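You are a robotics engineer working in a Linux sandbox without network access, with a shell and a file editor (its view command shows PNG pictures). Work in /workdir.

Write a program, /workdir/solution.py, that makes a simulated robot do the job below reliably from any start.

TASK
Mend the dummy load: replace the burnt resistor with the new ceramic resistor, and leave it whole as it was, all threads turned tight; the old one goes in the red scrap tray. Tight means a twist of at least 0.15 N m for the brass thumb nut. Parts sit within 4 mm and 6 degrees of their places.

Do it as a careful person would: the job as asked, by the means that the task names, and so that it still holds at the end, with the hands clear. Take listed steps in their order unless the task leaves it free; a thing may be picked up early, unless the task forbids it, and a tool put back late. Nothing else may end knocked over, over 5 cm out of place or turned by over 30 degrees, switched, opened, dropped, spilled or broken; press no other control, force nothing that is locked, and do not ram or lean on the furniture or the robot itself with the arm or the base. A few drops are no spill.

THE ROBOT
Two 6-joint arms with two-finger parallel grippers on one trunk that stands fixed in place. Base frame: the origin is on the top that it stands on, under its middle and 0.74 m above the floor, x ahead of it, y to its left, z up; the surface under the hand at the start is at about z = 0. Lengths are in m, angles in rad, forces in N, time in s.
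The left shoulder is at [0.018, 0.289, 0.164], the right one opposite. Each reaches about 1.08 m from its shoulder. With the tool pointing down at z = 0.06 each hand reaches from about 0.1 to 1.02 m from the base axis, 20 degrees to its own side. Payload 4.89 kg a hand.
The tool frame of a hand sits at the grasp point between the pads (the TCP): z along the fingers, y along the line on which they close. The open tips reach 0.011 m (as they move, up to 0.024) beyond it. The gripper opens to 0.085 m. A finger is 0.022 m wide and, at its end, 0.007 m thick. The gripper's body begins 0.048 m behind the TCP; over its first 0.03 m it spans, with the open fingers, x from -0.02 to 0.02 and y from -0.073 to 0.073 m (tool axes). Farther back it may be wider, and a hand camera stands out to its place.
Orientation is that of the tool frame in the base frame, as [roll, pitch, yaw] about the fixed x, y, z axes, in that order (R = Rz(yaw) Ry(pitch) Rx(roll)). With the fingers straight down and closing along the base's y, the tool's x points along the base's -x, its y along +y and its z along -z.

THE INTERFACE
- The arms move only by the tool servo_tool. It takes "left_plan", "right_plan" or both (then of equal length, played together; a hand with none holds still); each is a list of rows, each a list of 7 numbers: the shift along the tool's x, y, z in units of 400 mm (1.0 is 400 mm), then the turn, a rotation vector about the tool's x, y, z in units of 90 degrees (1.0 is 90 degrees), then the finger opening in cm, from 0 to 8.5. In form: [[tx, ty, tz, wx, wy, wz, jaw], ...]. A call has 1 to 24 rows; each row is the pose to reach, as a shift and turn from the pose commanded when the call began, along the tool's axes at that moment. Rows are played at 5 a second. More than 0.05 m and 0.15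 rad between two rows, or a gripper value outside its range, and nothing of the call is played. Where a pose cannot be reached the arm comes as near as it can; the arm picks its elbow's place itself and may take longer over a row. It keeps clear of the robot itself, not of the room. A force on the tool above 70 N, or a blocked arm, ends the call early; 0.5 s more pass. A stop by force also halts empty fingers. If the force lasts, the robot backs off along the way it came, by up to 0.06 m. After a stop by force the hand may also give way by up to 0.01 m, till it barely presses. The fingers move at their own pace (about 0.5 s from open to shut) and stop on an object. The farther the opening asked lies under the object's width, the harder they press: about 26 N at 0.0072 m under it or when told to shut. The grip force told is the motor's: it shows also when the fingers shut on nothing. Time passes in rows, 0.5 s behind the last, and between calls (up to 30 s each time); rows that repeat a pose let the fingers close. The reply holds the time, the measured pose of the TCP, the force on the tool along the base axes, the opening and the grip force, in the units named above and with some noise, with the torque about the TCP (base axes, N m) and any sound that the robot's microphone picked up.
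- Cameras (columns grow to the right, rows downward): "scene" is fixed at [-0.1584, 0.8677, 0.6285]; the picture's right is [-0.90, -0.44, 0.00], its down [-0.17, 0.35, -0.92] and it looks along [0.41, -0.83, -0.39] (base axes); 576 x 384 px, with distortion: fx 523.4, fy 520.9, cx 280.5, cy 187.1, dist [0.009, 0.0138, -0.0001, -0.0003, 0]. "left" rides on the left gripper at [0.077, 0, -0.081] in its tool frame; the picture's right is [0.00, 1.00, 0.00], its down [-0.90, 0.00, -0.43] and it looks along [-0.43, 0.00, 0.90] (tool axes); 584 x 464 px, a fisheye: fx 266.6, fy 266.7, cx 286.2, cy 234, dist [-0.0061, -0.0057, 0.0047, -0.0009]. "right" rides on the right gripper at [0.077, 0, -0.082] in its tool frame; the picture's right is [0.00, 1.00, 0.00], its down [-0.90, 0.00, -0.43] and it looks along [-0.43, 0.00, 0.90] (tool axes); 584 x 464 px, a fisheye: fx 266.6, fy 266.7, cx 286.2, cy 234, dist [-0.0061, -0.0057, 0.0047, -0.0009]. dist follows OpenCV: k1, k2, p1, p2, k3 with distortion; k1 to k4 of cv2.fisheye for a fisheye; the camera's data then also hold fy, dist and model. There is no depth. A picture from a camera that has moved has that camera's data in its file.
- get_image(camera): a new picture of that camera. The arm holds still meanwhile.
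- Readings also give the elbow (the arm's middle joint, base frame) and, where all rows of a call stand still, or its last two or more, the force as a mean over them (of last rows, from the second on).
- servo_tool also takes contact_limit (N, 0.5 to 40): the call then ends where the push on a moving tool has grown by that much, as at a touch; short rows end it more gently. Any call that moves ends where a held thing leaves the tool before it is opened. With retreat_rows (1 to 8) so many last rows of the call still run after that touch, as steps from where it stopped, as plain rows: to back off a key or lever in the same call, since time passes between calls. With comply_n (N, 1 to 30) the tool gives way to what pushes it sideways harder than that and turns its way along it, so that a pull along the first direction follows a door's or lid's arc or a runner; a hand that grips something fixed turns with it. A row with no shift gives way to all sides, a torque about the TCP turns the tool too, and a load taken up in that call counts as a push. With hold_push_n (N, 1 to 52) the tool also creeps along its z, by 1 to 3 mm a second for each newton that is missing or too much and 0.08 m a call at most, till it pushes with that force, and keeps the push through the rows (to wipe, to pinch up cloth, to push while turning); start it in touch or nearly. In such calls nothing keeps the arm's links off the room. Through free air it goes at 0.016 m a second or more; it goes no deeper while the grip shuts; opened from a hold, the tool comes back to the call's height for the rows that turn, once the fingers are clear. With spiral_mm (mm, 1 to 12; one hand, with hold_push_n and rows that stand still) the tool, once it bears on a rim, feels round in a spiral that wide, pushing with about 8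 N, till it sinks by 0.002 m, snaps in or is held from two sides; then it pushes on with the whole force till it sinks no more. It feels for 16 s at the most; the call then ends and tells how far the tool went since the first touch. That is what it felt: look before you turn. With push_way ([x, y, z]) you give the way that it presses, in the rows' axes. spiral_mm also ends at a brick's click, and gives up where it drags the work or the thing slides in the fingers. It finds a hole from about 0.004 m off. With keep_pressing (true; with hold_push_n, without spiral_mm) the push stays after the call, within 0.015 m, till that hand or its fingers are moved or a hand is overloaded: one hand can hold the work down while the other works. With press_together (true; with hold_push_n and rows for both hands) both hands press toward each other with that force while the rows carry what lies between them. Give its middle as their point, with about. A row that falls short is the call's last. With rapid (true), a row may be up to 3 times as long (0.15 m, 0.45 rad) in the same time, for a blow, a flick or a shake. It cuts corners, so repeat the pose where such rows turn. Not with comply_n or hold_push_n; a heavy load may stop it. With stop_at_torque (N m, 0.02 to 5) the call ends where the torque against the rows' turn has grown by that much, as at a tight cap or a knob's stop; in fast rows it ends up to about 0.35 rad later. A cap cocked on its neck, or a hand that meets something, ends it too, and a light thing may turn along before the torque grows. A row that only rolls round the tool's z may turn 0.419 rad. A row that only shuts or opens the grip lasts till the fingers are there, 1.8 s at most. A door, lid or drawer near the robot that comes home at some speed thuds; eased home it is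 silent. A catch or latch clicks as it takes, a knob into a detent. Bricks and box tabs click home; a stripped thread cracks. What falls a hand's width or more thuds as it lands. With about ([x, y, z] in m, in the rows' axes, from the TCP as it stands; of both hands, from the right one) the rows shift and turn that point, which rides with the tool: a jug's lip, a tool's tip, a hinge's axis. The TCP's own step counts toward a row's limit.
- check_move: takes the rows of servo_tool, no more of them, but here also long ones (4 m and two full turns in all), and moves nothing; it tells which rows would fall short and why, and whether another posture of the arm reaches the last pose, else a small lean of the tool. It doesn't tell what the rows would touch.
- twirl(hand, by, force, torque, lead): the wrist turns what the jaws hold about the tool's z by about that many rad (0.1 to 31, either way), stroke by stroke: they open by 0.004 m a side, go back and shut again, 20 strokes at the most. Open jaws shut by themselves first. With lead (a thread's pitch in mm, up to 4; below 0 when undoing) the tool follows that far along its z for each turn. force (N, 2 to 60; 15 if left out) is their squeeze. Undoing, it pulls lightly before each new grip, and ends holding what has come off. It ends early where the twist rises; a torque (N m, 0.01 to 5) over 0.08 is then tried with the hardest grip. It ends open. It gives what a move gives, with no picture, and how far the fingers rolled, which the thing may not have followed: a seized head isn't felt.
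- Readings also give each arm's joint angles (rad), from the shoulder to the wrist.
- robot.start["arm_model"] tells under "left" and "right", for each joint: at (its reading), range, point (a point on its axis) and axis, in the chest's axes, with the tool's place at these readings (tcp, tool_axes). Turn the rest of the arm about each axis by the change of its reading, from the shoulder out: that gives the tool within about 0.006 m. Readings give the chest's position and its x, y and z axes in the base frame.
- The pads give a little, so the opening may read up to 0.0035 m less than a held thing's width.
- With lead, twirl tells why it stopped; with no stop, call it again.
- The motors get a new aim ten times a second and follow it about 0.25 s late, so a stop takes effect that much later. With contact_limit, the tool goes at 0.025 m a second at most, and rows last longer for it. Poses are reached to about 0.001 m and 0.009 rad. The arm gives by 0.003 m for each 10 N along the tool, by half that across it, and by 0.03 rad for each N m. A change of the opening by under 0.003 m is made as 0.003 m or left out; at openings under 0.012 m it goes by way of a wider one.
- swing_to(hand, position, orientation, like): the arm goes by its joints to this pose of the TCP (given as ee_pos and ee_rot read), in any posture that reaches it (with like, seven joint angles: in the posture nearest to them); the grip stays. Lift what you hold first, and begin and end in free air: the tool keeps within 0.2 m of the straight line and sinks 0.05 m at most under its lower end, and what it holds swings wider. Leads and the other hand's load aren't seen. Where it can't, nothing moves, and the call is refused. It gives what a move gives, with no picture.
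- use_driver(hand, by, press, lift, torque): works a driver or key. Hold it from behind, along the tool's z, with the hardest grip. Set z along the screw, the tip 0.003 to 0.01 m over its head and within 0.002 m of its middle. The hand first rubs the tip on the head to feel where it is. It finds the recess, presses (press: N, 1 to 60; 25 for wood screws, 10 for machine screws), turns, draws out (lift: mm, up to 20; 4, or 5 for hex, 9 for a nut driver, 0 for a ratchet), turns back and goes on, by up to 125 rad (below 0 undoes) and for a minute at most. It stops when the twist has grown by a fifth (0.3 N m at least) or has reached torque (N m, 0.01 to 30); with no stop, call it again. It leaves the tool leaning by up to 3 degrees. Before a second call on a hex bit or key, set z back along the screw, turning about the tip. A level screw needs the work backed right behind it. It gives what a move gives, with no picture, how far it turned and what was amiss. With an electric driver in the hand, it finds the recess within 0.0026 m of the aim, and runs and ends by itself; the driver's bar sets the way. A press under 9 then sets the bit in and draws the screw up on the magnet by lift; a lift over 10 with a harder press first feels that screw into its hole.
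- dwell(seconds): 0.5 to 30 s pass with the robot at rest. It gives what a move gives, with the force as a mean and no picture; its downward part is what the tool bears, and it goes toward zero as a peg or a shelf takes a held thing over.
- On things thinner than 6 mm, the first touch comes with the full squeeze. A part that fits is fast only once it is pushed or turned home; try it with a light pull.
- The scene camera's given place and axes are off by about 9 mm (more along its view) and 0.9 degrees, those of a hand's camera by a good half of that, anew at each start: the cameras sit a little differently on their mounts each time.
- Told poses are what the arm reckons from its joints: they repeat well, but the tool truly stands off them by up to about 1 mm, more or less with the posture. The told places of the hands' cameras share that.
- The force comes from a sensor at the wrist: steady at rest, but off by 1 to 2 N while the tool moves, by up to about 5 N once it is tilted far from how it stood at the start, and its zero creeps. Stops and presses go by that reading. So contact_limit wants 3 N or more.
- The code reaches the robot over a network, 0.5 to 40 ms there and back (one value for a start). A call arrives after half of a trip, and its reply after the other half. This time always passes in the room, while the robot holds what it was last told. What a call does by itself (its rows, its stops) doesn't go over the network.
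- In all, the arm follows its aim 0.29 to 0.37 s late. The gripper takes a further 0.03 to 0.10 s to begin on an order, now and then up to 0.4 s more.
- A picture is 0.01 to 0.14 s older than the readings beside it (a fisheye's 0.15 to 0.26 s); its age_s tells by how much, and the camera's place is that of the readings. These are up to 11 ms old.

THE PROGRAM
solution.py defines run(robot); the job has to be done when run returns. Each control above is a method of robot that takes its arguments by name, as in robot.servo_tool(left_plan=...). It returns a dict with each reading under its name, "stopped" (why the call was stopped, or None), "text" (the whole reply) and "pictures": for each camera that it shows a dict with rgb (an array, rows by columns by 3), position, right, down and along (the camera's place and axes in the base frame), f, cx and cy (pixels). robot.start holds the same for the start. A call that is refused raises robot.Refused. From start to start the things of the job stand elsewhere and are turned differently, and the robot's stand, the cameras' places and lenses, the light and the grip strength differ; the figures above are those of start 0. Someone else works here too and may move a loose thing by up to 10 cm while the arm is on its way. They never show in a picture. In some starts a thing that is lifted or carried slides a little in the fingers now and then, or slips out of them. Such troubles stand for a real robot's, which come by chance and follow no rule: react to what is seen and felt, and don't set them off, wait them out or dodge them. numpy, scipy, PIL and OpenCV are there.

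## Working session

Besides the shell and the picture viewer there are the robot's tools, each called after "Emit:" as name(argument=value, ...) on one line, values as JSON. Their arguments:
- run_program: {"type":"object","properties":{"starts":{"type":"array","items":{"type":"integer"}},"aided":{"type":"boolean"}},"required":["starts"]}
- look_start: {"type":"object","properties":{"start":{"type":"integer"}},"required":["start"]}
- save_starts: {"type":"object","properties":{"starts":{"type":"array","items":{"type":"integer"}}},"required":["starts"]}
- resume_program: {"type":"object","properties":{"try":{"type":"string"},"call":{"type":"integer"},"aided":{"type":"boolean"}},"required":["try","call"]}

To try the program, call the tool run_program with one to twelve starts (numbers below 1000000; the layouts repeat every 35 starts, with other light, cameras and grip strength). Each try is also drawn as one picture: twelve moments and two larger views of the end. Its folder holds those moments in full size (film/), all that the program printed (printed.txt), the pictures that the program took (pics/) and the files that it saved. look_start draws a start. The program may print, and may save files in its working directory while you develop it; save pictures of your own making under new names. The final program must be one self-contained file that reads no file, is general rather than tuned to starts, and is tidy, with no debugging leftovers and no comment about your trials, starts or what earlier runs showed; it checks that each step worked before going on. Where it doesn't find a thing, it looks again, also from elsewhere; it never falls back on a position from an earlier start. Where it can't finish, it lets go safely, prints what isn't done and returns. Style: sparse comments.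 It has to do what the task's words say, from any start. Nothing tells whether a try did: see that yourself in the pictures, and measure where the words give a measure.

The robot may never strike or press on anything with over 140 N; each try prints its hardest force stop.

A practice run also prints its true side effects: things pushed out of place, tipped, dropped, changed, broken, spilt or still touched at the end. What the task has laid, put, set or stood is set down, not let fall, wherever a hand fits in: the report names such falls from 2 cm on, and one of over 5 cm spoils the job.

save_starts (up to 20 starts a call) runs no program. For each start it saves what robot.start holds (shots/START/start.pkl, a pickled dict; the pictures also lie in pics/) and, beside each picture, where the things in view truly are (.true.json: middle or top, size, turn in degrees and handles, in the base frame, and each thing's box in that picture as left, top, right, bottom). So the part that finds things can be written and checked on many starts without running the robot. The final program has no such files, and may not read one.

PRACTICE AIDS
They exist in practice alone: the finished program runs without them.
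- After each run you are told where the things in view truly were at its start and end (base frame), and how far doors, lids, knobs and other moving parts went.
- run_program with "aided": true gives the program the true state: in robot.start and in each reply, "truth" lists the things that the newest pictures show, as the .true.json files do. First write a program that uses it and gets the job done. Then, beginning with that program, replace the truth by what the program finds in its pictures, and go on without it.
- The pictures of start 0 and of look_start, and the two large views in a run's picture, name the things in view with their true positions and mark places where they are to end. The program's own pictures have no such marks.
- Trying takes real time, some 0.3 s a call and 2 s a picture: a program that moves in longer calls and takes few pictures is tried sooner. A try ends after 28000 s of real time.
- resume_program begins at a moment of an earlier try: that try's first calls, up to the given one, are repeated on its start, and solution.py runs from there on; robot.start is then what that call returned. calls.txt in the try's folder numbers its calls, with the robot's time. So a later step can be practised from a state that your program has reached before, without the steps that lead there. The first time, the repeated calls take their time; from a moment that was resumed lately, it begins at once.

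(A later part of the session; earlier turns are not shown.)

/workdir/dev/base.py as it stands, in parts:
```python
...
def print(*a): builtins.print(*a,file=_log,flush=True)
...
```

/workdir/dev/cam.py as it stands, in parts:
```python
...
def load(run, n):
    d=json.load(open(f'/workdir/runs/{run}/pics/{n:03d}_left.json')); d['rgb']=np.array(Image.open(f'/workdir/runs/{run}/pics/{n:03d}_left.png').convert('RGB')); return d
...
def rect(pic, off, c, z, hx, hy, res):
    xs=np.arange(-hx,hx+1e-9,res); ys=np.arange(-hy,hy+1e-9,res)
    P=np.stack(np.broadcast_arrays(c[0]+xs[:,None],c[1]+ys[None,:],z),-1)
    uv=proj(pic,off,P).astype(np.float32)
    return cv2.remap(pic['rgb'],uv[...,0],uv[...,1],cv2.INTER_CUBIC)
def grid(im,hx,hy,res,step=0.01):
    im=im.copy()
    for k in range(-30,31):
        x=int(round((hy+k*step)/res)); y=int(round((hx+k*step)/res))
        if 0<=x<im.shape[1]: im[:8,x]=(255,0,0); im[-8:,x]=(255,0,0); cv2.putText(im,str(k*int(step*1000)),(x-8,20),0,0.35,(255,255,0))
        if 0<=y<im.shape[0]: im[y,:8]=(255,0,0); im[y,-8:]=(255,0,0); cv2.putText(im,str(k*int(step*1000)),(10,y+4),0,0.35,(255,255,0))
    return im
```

```bash
cd /workdir
cd dev; cat > t1.py <<'E'
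from cam import *
off=np.load('off0.npy'); r=0.00014
L=lambda n: pickle.load(open(f'/workdir/runs/010_start0/{n}.pkl','rb'))['pic']
g=lambda im: (255*(im/255.)**0.6).astype(np.uint8)
a=grid(g(rect(L('g0'),off,[0.3289,0.0299],0.0425,0.052,0.108,r)),0.052,0.108,r)
r2=0.0001
b=np.hstack([grid(g(rect(L(n),off,[0.3289,0.0299-0.038],z,0.028,0.019,r2)),0.028,0.019,r2,0.005) for n,z in (('g0',0.0425),('g0',0.0455),('g1',0.0425),('g1',0.0455))])
b=cv2.copyMakeBorder(b,0,0,0,a.shape[1]-b.shape[1],0)
Image.fromarray(np.vstack([a,b])).save('/workdir/pics/m.png')
E
python3 t1.py
```

```text
(no output)
```

View /workdir/pics/m.png

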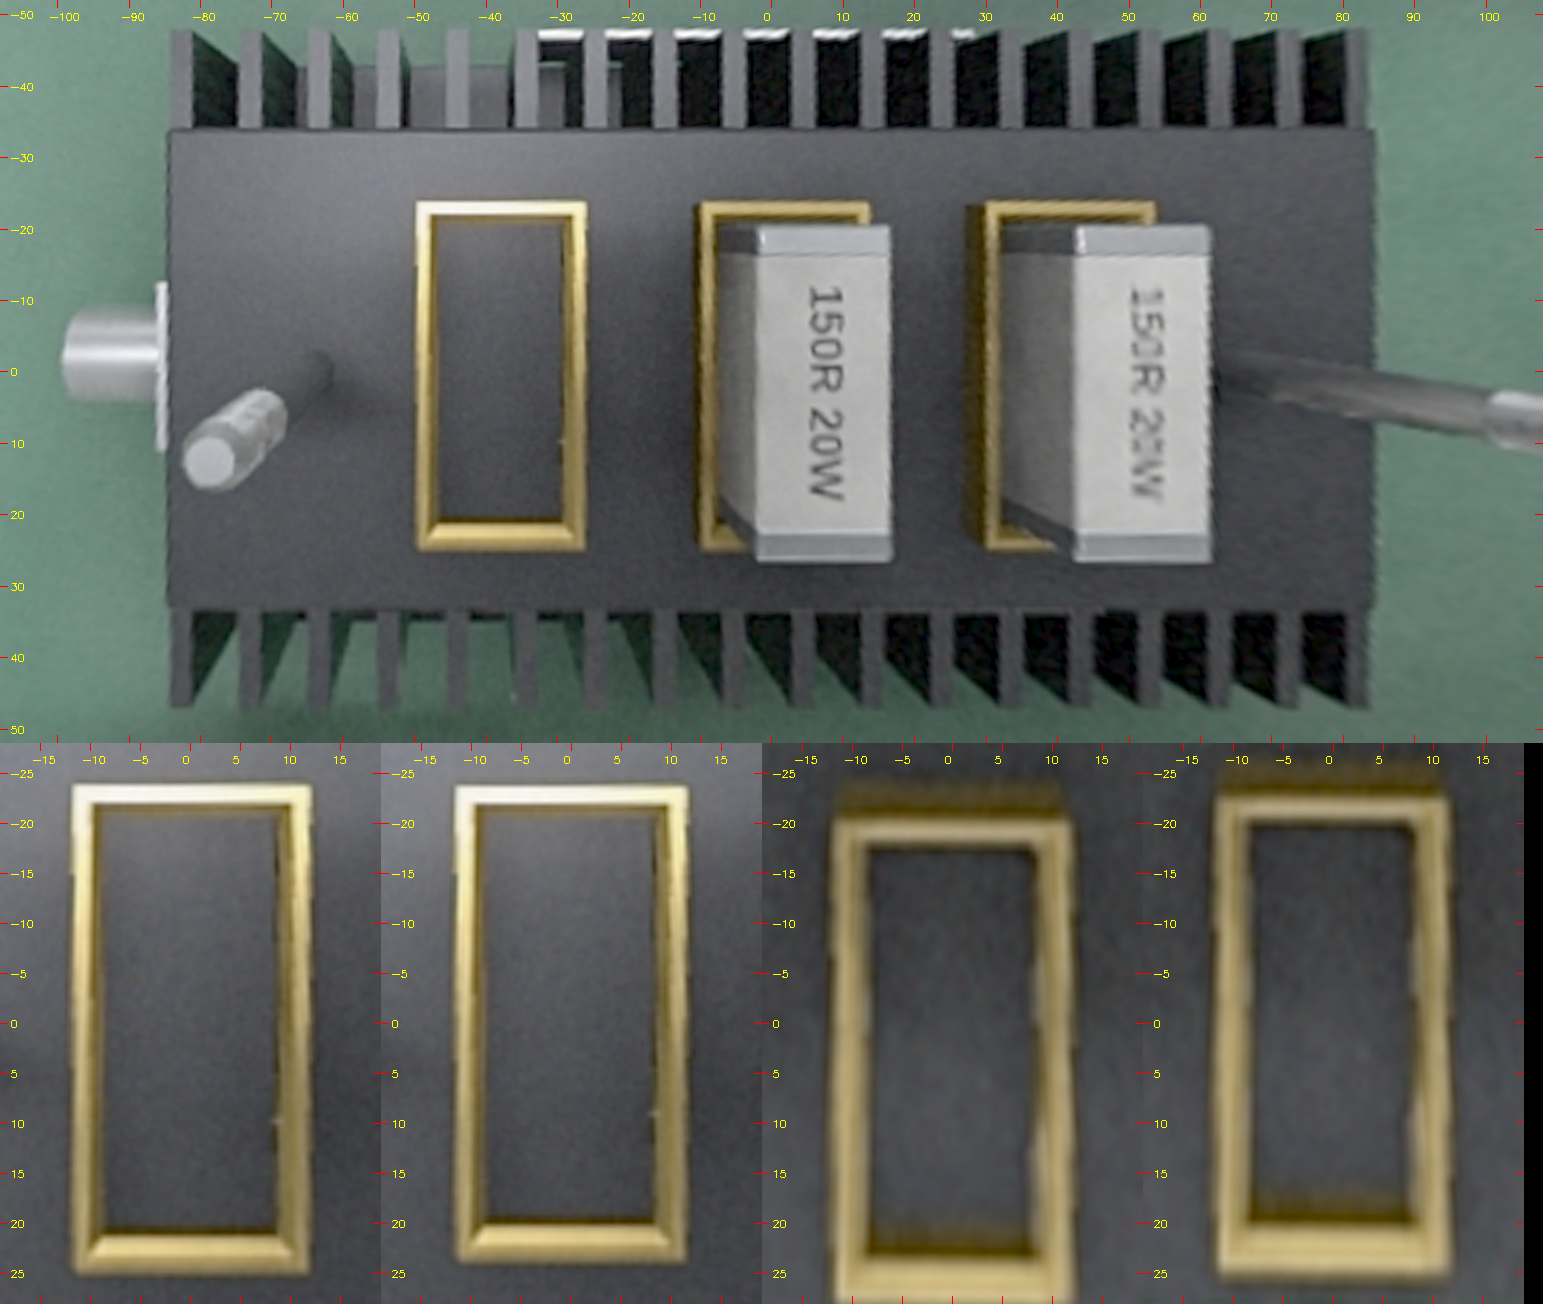

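```bash
cd /workdir; echo ------; cat dev/base.py; echo ------; cat dev/cam.py; echo; nproc; free -g
```

```text
------
import numpy as np, cv2, pickle, json
from scipy.spatial.transform import Rotation as Rot

DOWN = np.diag([-1.0, 1.0, -1.0])
def Rz(a): return Rot.from_euler('z', a).as_matrix()
def down(yaw, tilt=0.0):
    return Rz(yaw) @ DOWN @ Rot.from_euler('y', tilt).as_matrix()

class Arm:
    def __init__(s, robot, hand):
        s.robot, s.hand = robot, hand
        s.take(robot.start); s.sync(); s.jaw = min(8.5, s.r[hand+'_opening']*100)
    def take(s, r):
        s.r = r
        s.p = np.array(r[s.hand+'_ee_pos']); s.R = Rot.from_euler('xyz', r[s.hand+'_ee_rot']).as_matrix()
    def sync(s): s.cp, s.cR = s.p.copy(), s.R.copy()
    def move(s, p=None, R=None, jaw=None, step=0.045, astep=0.14, hold=0, log=False, **kw):
        p = s.cp if p is None else np.array(p, float); R = s.cR if R is None else R
        jaw = s.jaw if jaw is None else jaw
        while True:
            d = s.cR.T @ (p - s.cp); w = Rot.from_matrix(s.cR.T @ R).as_rotvec()
            n = max(1, int(np.ceil(max(np.linalg.norm(d)/step, np.linalg.norm(w)/astep)-1e-9)))
            m = min(n, 24-hold)
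            rows = [[*(d*k/n/0.4), *(w*k/n/(np.pi/2)), jaw] for k in range(1, m+1)]
            if m == n: rows += [rows[-1]]*hold
            r = s.robot.servo_tool(**{s.hand+'_plan': [[float(v) for v in x] for x in rows]}, **kw)
            s.cp = s.cp + s.cR @ d*m/n; s.cR = s.cR @ Rot.from_rotvec(w*m/n).as_matrix()
            s.take(r); s.jaw = jaw
            if log: s.show('move')
            if r['stopped']: s.sync(); return r
            if m == n: return r
    def show(s, tag):
        r, h = s.r, s.hand
        print(tag, 't', r['time_s'], 'p', s.p, 'err', np.round((s.p-s.cp)*1000,1), 'rot', r[h+'_ee_rot'], 'F', r[h+'_ft_force'], 'M', r[h+'_moment'], 'op', r[h+'_opening'], r[h+'_gripper_force'], 'stop', r['stopped'], list(r.get('pictures',{})))
    def shot(s, name=None):
        r = s.robot.get_image(camera=s.hand)
        pic = r['pictures'][s.hand]
        if name:
            pickle.dump(dict(pic=pic, p=s.p, R=s.R, truth=r.get('truth')), open(name+'.pkl','wb'))
        return r
def find(truth, name):
    T = truth['things'] if isinstance(truth, dict) else truth
    return [o for o in T if o['name']==name and 'centre' in o]
def brief(r):
    keep=[l for l in r['text'].split('\n') if not l.startswith(('right','chest','left_joint','left_elbow','time_s','left_ee','left_ft','left_moment','left_open','left_grip'))]
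    return ' | '.join(keep)
def tr(robot, L, names=('nut',)):
    T = robot.get_image(camera=L.hand)['truth']
    for o in T:
        if any(n in o['name'] for n in names): print('   T', {k:v for k,v in o.items() if k!='box'})
def yaw_of(R): return np.arctan2(-R[1,0], -R[0,0])
def roll(s, dyaw, dz=0.0, jaw=None, astep=0.41, **kw):
    jaw = s.jaw if jaw is None else jaw
    n = int(np.ceil(abs(dyaw)/astep))
    rows = [[0,0,-dz*k/n/0.4,0,0,-dyaw*k/n/(np.pi/2),jaw] for k in range(1,n+1)]
    r = s.robot.servo_tool(**{s.hand+'_plan':[[float(v) for v in x] for x in rows]}, **kw)
    s.cp = s.cp + s.cR@[0,0,-dz]; s.cR = s.cR@Rz(-dyaw); s.take(r); s.jaw=jaw
    if r['stopped']: s.sync()
    return r
import builtins
_log=open('log.txt','w')
def print(*a): builtins.print(*a,file=_log,flush=True)
def fine(L,p,R=None):
    R=L.cR if R is None else R
    L.move(p,R); 
    for i in range(3):
        e=np.array(p)-L.p
        if np.abs(e).max()<0.00016: break
        L.move(L.cp+e,hold=1)
    L.show('fine%d'%i)
def snap(L,name):
    L.take(L.robot.dwell(seconds=0.5)); return L.shot(name)
------
import numpy as np, cv2, pickle, json
from scipy.spatial.transform import Rotation as Rot
from PIL import Image
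def load(run, n):
    d=json.load(open(f'/workdir/runs/{run}/pics/{n:03d}_left.json')); d['rgb']=np.array(Image.open(f'/workdir/runs/{run}/pics/{n:03d}_left.png').convert('RGB')); return d
def pose(pic, off):
    R=np.array([pic['right'],pic['down'],pic['along']]).T
    u,_,v=np.linalg.svd(R); R=u@v
    return np.array(pic['position'])+R@off[:3], R@Rot.from_rotvec(off[3:]).as_matrix()
def proj(pic, off, P):
    t,R=pose(pic,off); q=(P-t)@R
    r=np.hypot(q[...,0],q[...,1])+1e-12; th=np.arctan2(r,q[...,2]); k=pic['dist']; t2=th*th
    s=th*(1+t2*(k[0]+t2*(k[1]+t2*(k[2]+t2*k[3]))))/r
    return np.stack([pic['cx']+pic['f']*s*q[...,0], pic['cy']+pic['fy']*s*q[...,1]],-1)
def rect(pic, off, c, z, hx, hy, res):
    xs=np.arange(-hx,hx+1e-9,res); ys=np.arange(-hy,hy+1e-9,res)
    P=np.stack(np.broadcast_arrays(c[0]+xs[:,None],c[1]+ys[None,:],z),-1)
    uv=proj(pic,off,P).astype(np.float32)
    return cv2.remap(pic['rgb'],uv[...,0],uv[...,1],cv2.INTER_CUBIC)
def grid(im,hx,hy,res,step=0.01):
    im=im.copy()
    for k in range(-30,31):
        x=int(round((hy+k*step)/res)); y=int(round((hx+k*step)/res))
        if 0<=x<im.shape[1]: im[:8,x]=(255,0,0); im[-8:,x]=(255,0,0); cv2.putText(im,str(k*int(step*1000)),(x-8,20),0,0.35,(255,255,0))
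        if 0<=y<im.shape[0]: im[y,:8]=(255,0,0); im[y,-8:]=(255,0,0); cv2.putText(im,str(k*int(step*1000)),(10,y+4),0,0.35,(255,255,0))
    return im

2
               total        used        free      shared  buff/cache   available
Mem:               3           0           3           0           0           3
Swap:              0           0           0
```

```bash
cd /workdir; cat dev/t2.py; echo ------; cat dev/t3.py; echo -----; cat dev/pk.py; echo ----; cat dev/mont.py; ls runs; ls runs/009_start0 runs/010* runs/011*; cat shots/0/*.true.json | head -c 3000
```

```text
from cam import *
from scipy.optimize import least_squares
def seg(a,b,step=0.003,trim=0.0008):
    a,b=np.array(a,float),np.array(b,float); L=np.linalg.norm(b-a); t=(b-a)/L
    n=max(1,int((L-2*trim)/step)); s=trim+(np.arange(n)+0.5)*(L-2*trim)/n
    return np.hstack([a+s[:,None]*t,np.tile(t,(n,1))])
def rectangle(cx,cy,hx,hy,z,**k):
    c=[(cx-hx,cy-hy,z),(cx+hx,cy-hy,z),(cx+hx,cy+hy,z),(cx-hx,cy+hy,z)]
    return np.vstack([seg(c[i],c[(i+1)%4],**k) for i in range(4)])
slots=np.vstack([rectangle(sx,-0.044+0.008*i,0.007,0.0015,0.072) for i in range(12) for sx in(-0.015,0.015)])
def measure(pic,off,E,k):
    g=cv2.cvtColor(pic['rgb'],cv2.COLOR_RGB2GRAY).astype(np.float32)
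    uv=proj(pic,off,E[:,:3]); no=np.cross(E[:,3:],[0,0,1]); t=proj(pic,off,E[:,:3]+1e-4*E[:,3:])-uv; o=proj(pic,off,E[:,:3]+1e-4*no)-uv
    n=np.stack([t[:,1],-t[:,0]],1); n/=np.linalg.norm(n,axis=1)[:,None]; n*=np.sign((n*o).sum(1))[:,None]
    s=np.arange(-k-1,k+1.01,0.25); q=(uv[:,None]+s[None,:,None]*n[:,None]).astype(np.float32)
    pr=cv2.remap(g,q[...,0],q[...,1],cv2.INTER_CUBIC); d=pr[:,4:]-pr[:,:-4]; s=s[2:-2]
    i=d[:,2:-2].argmax(1)+2; r=np.arange(len(i)); a,b,c=d[r,i-2],d[r,i],d[r,i+2]
    sub=np.clip(0.5*(a-c)/(a-2*b+c-1e-9),-1,1)*0.5
    return uv+(s[i]+sub)[:,None]*n,n,b>6
def place(E,x):
    R=Rot.from_euler('z',x[3]).as_matrix(); return np.hstack([E[:,:3]@R.T+[0.33+x[0],0.03+x[1],x[2]],E[:,3:]@R.T])
if __name__=='__main__':
    pics=[load('004_start0',3),load('004_start0',5),load('004_start0',8),load('007_start0',114),load('007_start0',116),load('007_start0',118)]
    x=np.array([0,0,0,0,-0.003,-0.003,0.005,0,0,0.])
    x[4:7]=pose(pics[1],np.zeros(6))[1].T@[-0.001,-0.003,-0.006]
    for it,k in enumerate([3,3,2,2,1.5,1.5,1.5]):
        M=[measure(p,x[4:],place(slots,x),k) for p in pics]
        def f(x): 
            E=place(slots,x); return np.concatenate([((proj(p,x[4:],E[:,:3])-m[0])*m[1]).sum(1)[m[2]] for p,m in zip(pics,M)])
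        s=least_squares(f,x,loss='cauchy',f_scale=0.5,x_scale=[1e-3]*3+[1e-2]+[1e-3]*3+[1e-2]*3); x=s.x
        print(np.round(x*1000,2),np.median(np.abs(s.fun)),len(s.fun))
    np.save('off0.npy',x[4:])
    for p,m in zip(pics,M):
        g=lambda y:((proj(p,x[4:],place(slots,y)[:,:3])-m[0])*m[1]).sum(1)[m[2]]
        s=least_squares(g,x[:4],loss='cauchy',f_scale=0.5,x_scale=1e-3); print(np.round(s.x*1000,2),np.median(np.abs(s.fun)))
------
from t2 import *
import sys
def L(run,n):
    d=pickle.load(open(f'/workdir/runs/{run}/{n}.pkl','rb')); return d['pic'],d
for st in (0,1,4,7,21,34):
    run=f'009_start{st}'
    D=[L(run,'v%02d'%i) for i in range(13)]; pics=[d[0] for d in D]
    h=[o for o in D[0][1]['truth'] if 'hood' in o['name']][0]['centre']
    x0=np.array([h[0]-0.33,h[1]-0.03,0,0])
    # coarse: grid over camera shift
    def score(off,ps):
        t=0
        for p in ps:
            g=cv2.GaussianBlur(cv2.cvtColor(p['rgb'],cv2.COLOR_RGB2GRAY).astype(np.float32),(0,0),1.0)
            t+=0
        return t
    G=[cv2.cvtColor(p['rgb'],cv2.COLOR_RGB2GRAY).astype(np.float32) for p in pics]
    cen=np.array([[h[0]+sx+dx,h[1]-0.044+0.008*i,0.072] for i in range(12) for sx in(-0.015,0.015) for dx in (-0.005,0,0.005)])
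    gap=np.array([[h[0]+sx+dx,h[1]-0.048+0.008*i,0.072] for i in range(13) for sx in(-0.015,0.015) for dx in (-0.005,0,0.005)]+[[h[0]+sx,h[1]-0.044+0.008*i,0.072] for i in range(12) for sx in(-0.025,-0.005,0.005,0.025)]+[[h[0]+sx,h[1]+sy,0.072] for sx in(-0.02,-0.015,-0.01,0.01,0.015,0.02) for sy in (-0.052,0.052)]*3)
    def smp(i,off,P):
        uv=proj(pics[i],off,P).astype(np.float32); return cv2.remap(G[i],uv[None,:,0],uv[None,:,1],cv2.INTER_LINEAR).mean()
    g=np.arange(-8,8.1,1)*1e-3
    best=max((sum(smp(i,np.array([a,b,c,0,0,0]),gap)-smp(i,np.array([a,b,c,0,0,0]),cen) for i in (1,5)),a,b,c) for a in g for b in g for c in g[::2])
    x=np.array([*x0,*best[1:],0,0,0])
    for it,k in enumerate([3,3,2,2,1.5,1.5,1.5]):
        M=[measure(p,x[4:],place(slots,x),k) for p in pics]
        def f(x): 
            E=place(slots,x); return np.concatenate([((proj(p,x[4:],E[:,:3])-m[0])*m[1]).sum(1)[m[2]] for p,m in zip(pics,M)])
        s=least_squares(f,x,loss='cauchy',f_scale=0.5,x_scale=[1e-3]*3+[1e-2]+[1e-3]*3+[1e-2]*3); x=s.x
    print(st,'dev err',np.round((x[:4]-x0)*1000,2),'off',np.round(x[4:]*1000,1),np.median(np.abs(s.fun)).round(2),len(s.fun))
    np.save(f'off{st}.npy',x[4:])
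    out=[]
    for p,m in zip(pics,M):
        g=lambda y:((proj(p,x[4:],place(slots,y)[:,:3])-m[0])*m[1]).sum(1)[m[2]]
        s=least_squares(g,x[:4],loss='cauchy',f_scale=0.5,x_scale=1e-3); out.append((s.x-x[:4])*1000)
    np.set_printoptions(linewidth=200,suppress=True)
    print(np.round(np.array(out).T,1))
-----
import sys,pickle
from PIL import Image, ImageDraw
out,cols,scale=sys.argv[1],int(sys.argv[2]),float(sys.argv[3]); fs=sys.argv[4:]
w,h=int(584*scale),int(464*scale)
W=Image.new('RGB',(w*cols,h*((len(fs)+cols-1)//cols)))
for k,f in enumerate(fs):
    j=Image.fromarray(pickle.load(open(f+'.pkl','rb'))['pic']['rgb']).resize((w,h),Image.LANCZOS); ImageDraw.Draw(j).text((2,2),f[-28:],fill=(255,255,0))
    W.paste(j,((k%cols)*w,(k//cols)*h))
W.save(out)
----
import sys
from PIL import Image, ImageDraw
out,cols,scale=sys.argv[1],int(sys.argv[2]),float(sys.argv[3]); fs=sys.argv[4:]
ims=[Image.open(f).convert('RGB') for f in fs]
w=int(max(i.width for i in ims)*scale);h=int(max(i.height for i in ims)*scale)
W=Image.new('RGB',(w*cols,h*((len(ims)+cols-1)//cols)))
for k,(i,f) in enumerate(zip(ims,fs)):
    j=i.resize((int(i.width*scale),int(i.height*scale)),Image.LANCZOS); ImageDraw.Draw(j).text((2,2),f[-28:],fill=(255,255,0))
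    W.paste(j,((k%cols)*w,(k//cols)*h))
W.save(out)
002_start1
004_start0
005_start0
006_start0
007_start0
008_start0
009_start0
009_start1
009_start21
009_start34
009_start4
009_start7
010_start0
011_start0
012_start0
013_start0
runs/009_start0:
calls.txt
film
film.png
j00.pkl
j16.pkl
j24.pkl
j34.pkl
j40.pkl
j50.pkl
j56.pkl
j70.pkl
j85.pkl
pics
printed.txt
solution.py
v00.pkl
v01.pkl
v02.pkl
v03.pkl
v04.pkl
v05.pkl
v06.pkl
v07.pkl
v08.pkl
v09.pkl
v10.pkl
v11.pkl
v12.pkl

runs/010_start0:
calls.txt
f1.pkl
f2.pkl
f3.pkl
f4.pkl
f5.pkl
f6.pkl
film
film.png
g0.pkl
g1.pkl
h1.pkl
h2.pkl
h3.pkl
h4.pkl
h5.pkl
h6.pkl
h7.pkl
i0.pkl
i1.pkl
i2.pkl
i3.pkl
k0.pkl
k1.pkl
k2.pkl
k3.pkl
log.txt
n0.pkl
n1.pkl
n2.pkl
pics
printed.txt
solution.py

runs/011_start0:
calls.txt
film
film.png
i0.pkl
i1.pkl
i2.pkl
i3.pkl
k0.pkl
k1.pkl
k2.pkl
k3.pkl
log.txt
n0.pkl
n1.pkl
n2.pkl
pics
printed.txt
solution.pycat: 'shots/0/*.true.json': No such file or directory
```

```bash
cd /workdir; cat dev/e1.py; ls shots/0 shots/0/pics; python dev/pk.py /tmp/a.png 3 0.8 runs/009_start0/v00 runs/009_start1/v00 runs/009_start4/v00 runs/009_start7/v00 runs/009_start21/v00 runs/009_start34/v00; python - <<E
import pickle
d=pickle.load(open('/workdir/runs/009_start0/v00.pkl','rb'))
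print(d['p'],d['R']); print({k:v for k,v in d['pic'].items() if k!='rgb'})
for o in d['truth']: print(o)
E
```

```text
def run(robot):
    L = Arm(robot,'left'); L.jaw=0
    tot=0
    for i in range(60):
        st=0.2 if abs(L.r['left_moment'][2])<0.06 else 0.04
        roll(L,-st,-0.001*st/6.28,astep=0.05); tot+=st
        m=np.mean([L.r['left_moment'][2]]+[robot.dwell(seconds=0.5)['left_moment'][2]]) if tot>1.0 else L.r['left_moment'][2]
        s=''
        if abs(m)>0.06 and i%2==0:
            T=robot.get_image(camera='left')['truth']; s=[(o['name'][:6],o['yaw'],o['centre']) for o in T if ('nut' in o['name'] and o['centre'][2]>0.05) or 'sink' in o['name']]
        print(round(tot,2),round(m,3),L.r['left_ft_force'],s,brief(L.r) if 'sound' in L.r['text'] else '')
        if abs(m)>0.6 or tot>5.6: break
shots/0:
pics
start.pkl

shots/0/pics:
000_left.json
000_left.png
000_left.true.json
000_right.json
000_right.png
000_right.true.json
000_scene.json
000_scene.png
000_scene.true.json
[0.3697 0.0295 0.3   ] [[-9.99999824e-01 -5.92653451e-04 -3.51238236e-07]
 [-5.92653555e-04  9.99999649e-01  5.92653451e-04]
 [ 2.64697796e-23  5.92653555e-04 -9.99999824e-01]]
{'position': array([0.292 , 0.0293, 0.3822]), 'right': array([-1.7e-03,  1.0e+00, -6.0e-04]), 'down': array([0.9034, 0.0017, 0.4287]), 'along': array([ 4.287e-01,  2.000e-04, -9.034e-01]), 'f': 266.6, 'cx': 286.2, 'cy': 234.0, 'fy': 266.7, 'dist': array([-0.0061, -0.0057,  0.0047, -0.0009]), 'model': 'fisheye', 'age_s': 0.188}
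{'name': 'ceramic resistor', 'centre': [0.438, -0.095, 0.019], 'size': [0.016, 0.04, 0.017], 'yaw': 76.0, 'tilt': 0, 'foot_top_z': [0.01, 0.027]}
{'name': 'grey vented hood', 'centre': [0.33, 0.03, 0.057], 'size': [0.158, 0.056, 0.03], 'yaw': -90.0, 'tilt': 0, 'foot_top_z': [0.042, 0.072]}
{'name': 'brass thumb nut', 'centre': [0.33, 0.094, 0.079], 'size': [0.025, 0.024, 0.014], 'yaw': -90.0, 'tilt': 0, 'foot_top_z': [0.072, 0.086]}
{'name': 'brass thumb nut', 'centre': [0.33, -0.034, 0.079], 'size': [0.025, 0.024, 0.014], 'yaw': -90.0, 'tilt': 0, 'foot_top_z': [0.072, 0.086]}
{'name': 'red scrap tray', 'top': [0.255, -0.185, 0.014], 'size': [0.076, 0.066], 'yaw': -90.0}
{'name': 'finned heat sink', 'centre': [0.329, 0.021, 0.049], 'size': [0.188, 0.097, 0.078], 'yaw': -90.0, 'tilt': 0, 'foot_top_z': [0.01, 0.088]}
{'name': 'green job board', 'centre': [0.32, 0.03, 0.012], 'size': [0.6, 0.28, 0.024], 'yaw': -90.0, 'tilt': 0, 'foot_top_z': [0.0, 0.024]}
{'name': 'dummy load leaflet', 'centre': [0.583, -0.036, 0.133], 'size': [0.42, 0.193, 0.265], 'yaw': -92.0, 'tilt': 0, 'foot_top_z': [0.0, 0.265]}
{'name': 'red scrap tray', 'centre': [0.255, -0.185, 0.022], 'size': [0.086, 0.076, 0.024], 'yaw': -90.0, 'tilt': 0, 'foot_top_z': [0.01, 0.034]}
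```

View /tmp/a.png

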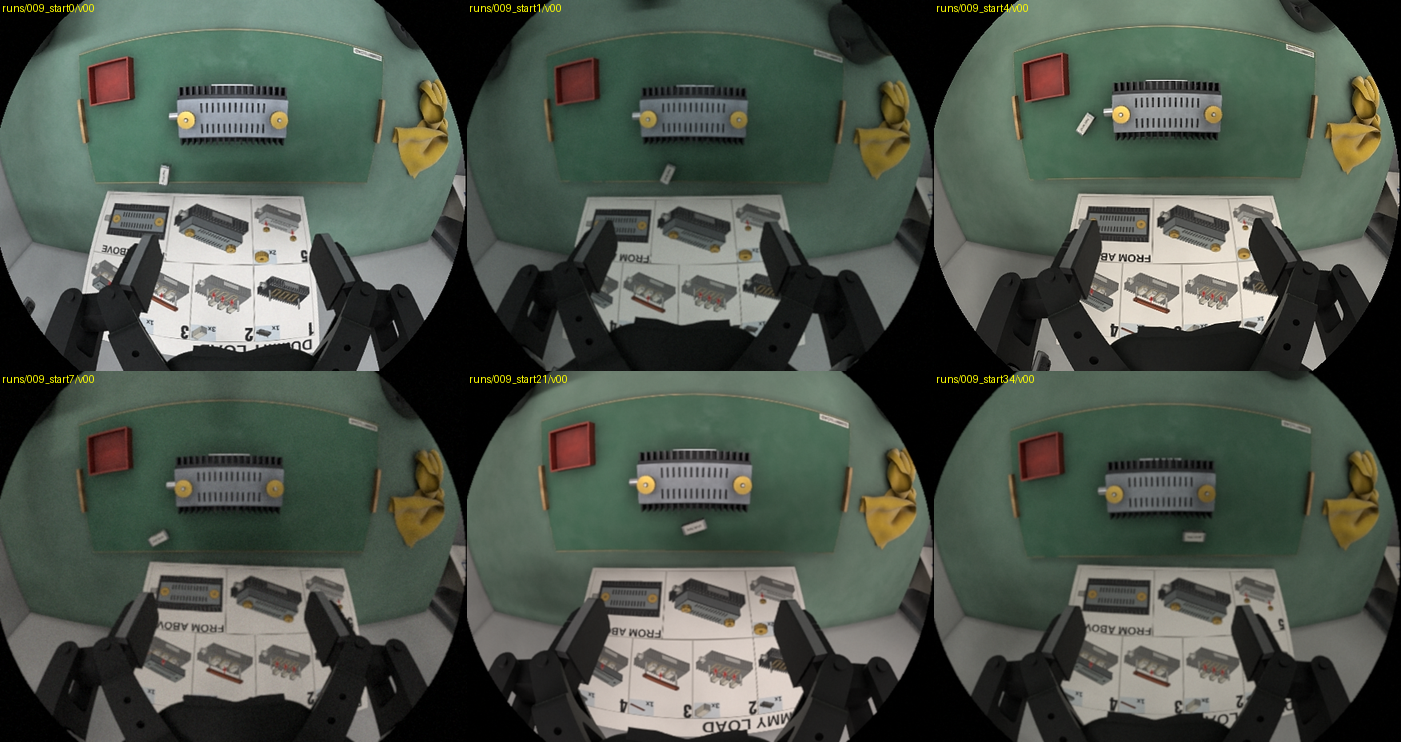

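```bash
cd /workdir; python dev/pk.py /tmp/a.png 4 0.8 runs/009_start7/v{01,02,03,04,05,06,07,08,09,10,11,12}; python dev/pk.py /tmp/b.png 4 0.8 runs/010_start0/{f1,f2,f4,f6,g0,g1,h1,h2,h3,h4,h5,h7}; python dev/pk.py /tmp/c.png 4 0.8 runs/011_start0/{i0,i1,i2,i3,k0,k1,k2,k3,n0,n1,n2}
python - <<E
import pickle,glob,numpy as np
from scipy.spatial.transform import Rotation as Rot
for f in sorted(glob.glob('/workdir/runs/009_start7/v*.pkl'))+sorted(glob.glob('/workdir/runs/011_start0/*.pkl')):
    d=pickle.load(open(f,'rb')); print(f[14:],d['p'],Rot.from_matrix(d['R']).as_euler('xyz').round(2))
E
```

```text
009_start7/v00.pkl [0.3698 0.0299 0.3002] [ 3.14  0.   -3.14]
009_start7/v01.pkl [0.3897 0.03   0.1304] [ 3.14  0.   -3.14]
009_start7/v02.pkl [0.33   0.0294 0.1301] [ 3.14  0.   -3.14]
009_start7/v03.pkl [0.3299 0.0299 0.1203] [3.14 0.45 3.14]
009_start7/v04.pkl [0.3898 0.0298 0.1607] [-3.14 -0.35  3.14]
009_start7/v05.pkl [0.33   0.0303 0.1301] [3.14 0.01 1.57]
009_start7/v06.pkl [ 0.3298 -0.0304  0.1201] [-3.14  0.    1.57]
009_start7/v07.pkl [0.2703 0.0298 0.1308] [3.14 0.   0.  ]
009_start7/v08.pkl [0.3294 0.0298 0.1304] [-3.14  0.    2.09]
009_start7/v09.pkl [0.3297 0.0297 0.13  ] [-3.14  0.   -1.57]
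009_start7/v10.pkl [0.33   0.0898 0.1194] [-3.14  0.   -1.57]
009_start7/v11.pkl [0.3295 0.0937 0.1156] [-3.14  0.    3.14]
009_start7/v12.pkl [ 0.3299 -0.0343  0.1149] [3.14 0.   3.14]
011_start0/i0.pkl [0.2688 0.03   0.1245] [-3.14  0.    1.57]
011_start0/i1.pkl [0.3301 0.0298 0.1191] [-3.14  0.    1.57]
011_start0/i2.pkl [0.3297 0.0298 0.1128] [-3.14 -0.    1.57]
011_start0/i3.pkl [0.3296 0.0291 0.173 ] [-3.14  0.    1.57]
011_start0/k0.pkl [0.249  0.029  0.1304] [3.14 0.   1.57]
011_start0/k1.pkl [0.3295 0.0294 0.0966] [3.14 0.   1.57]
011_start0/k2.pkl [0.3294 0.0292 0.0762] [-3.14  0.    1.57]
011_start0/k3.pkl [0.3295 0.0291 0.136 ] [-3.14  0.    1.57]
011_start0/n0.pkl [0.39   0.229  0.1306] [3.14 0.   3.14]
011_start0/n1.pkl [0.3588 0.0933 0.1298] [3.14 0.   3.14]
011_start0/n2.pkl [0.3296 0.094  0.1178] [3.14 0.   3.14]
```

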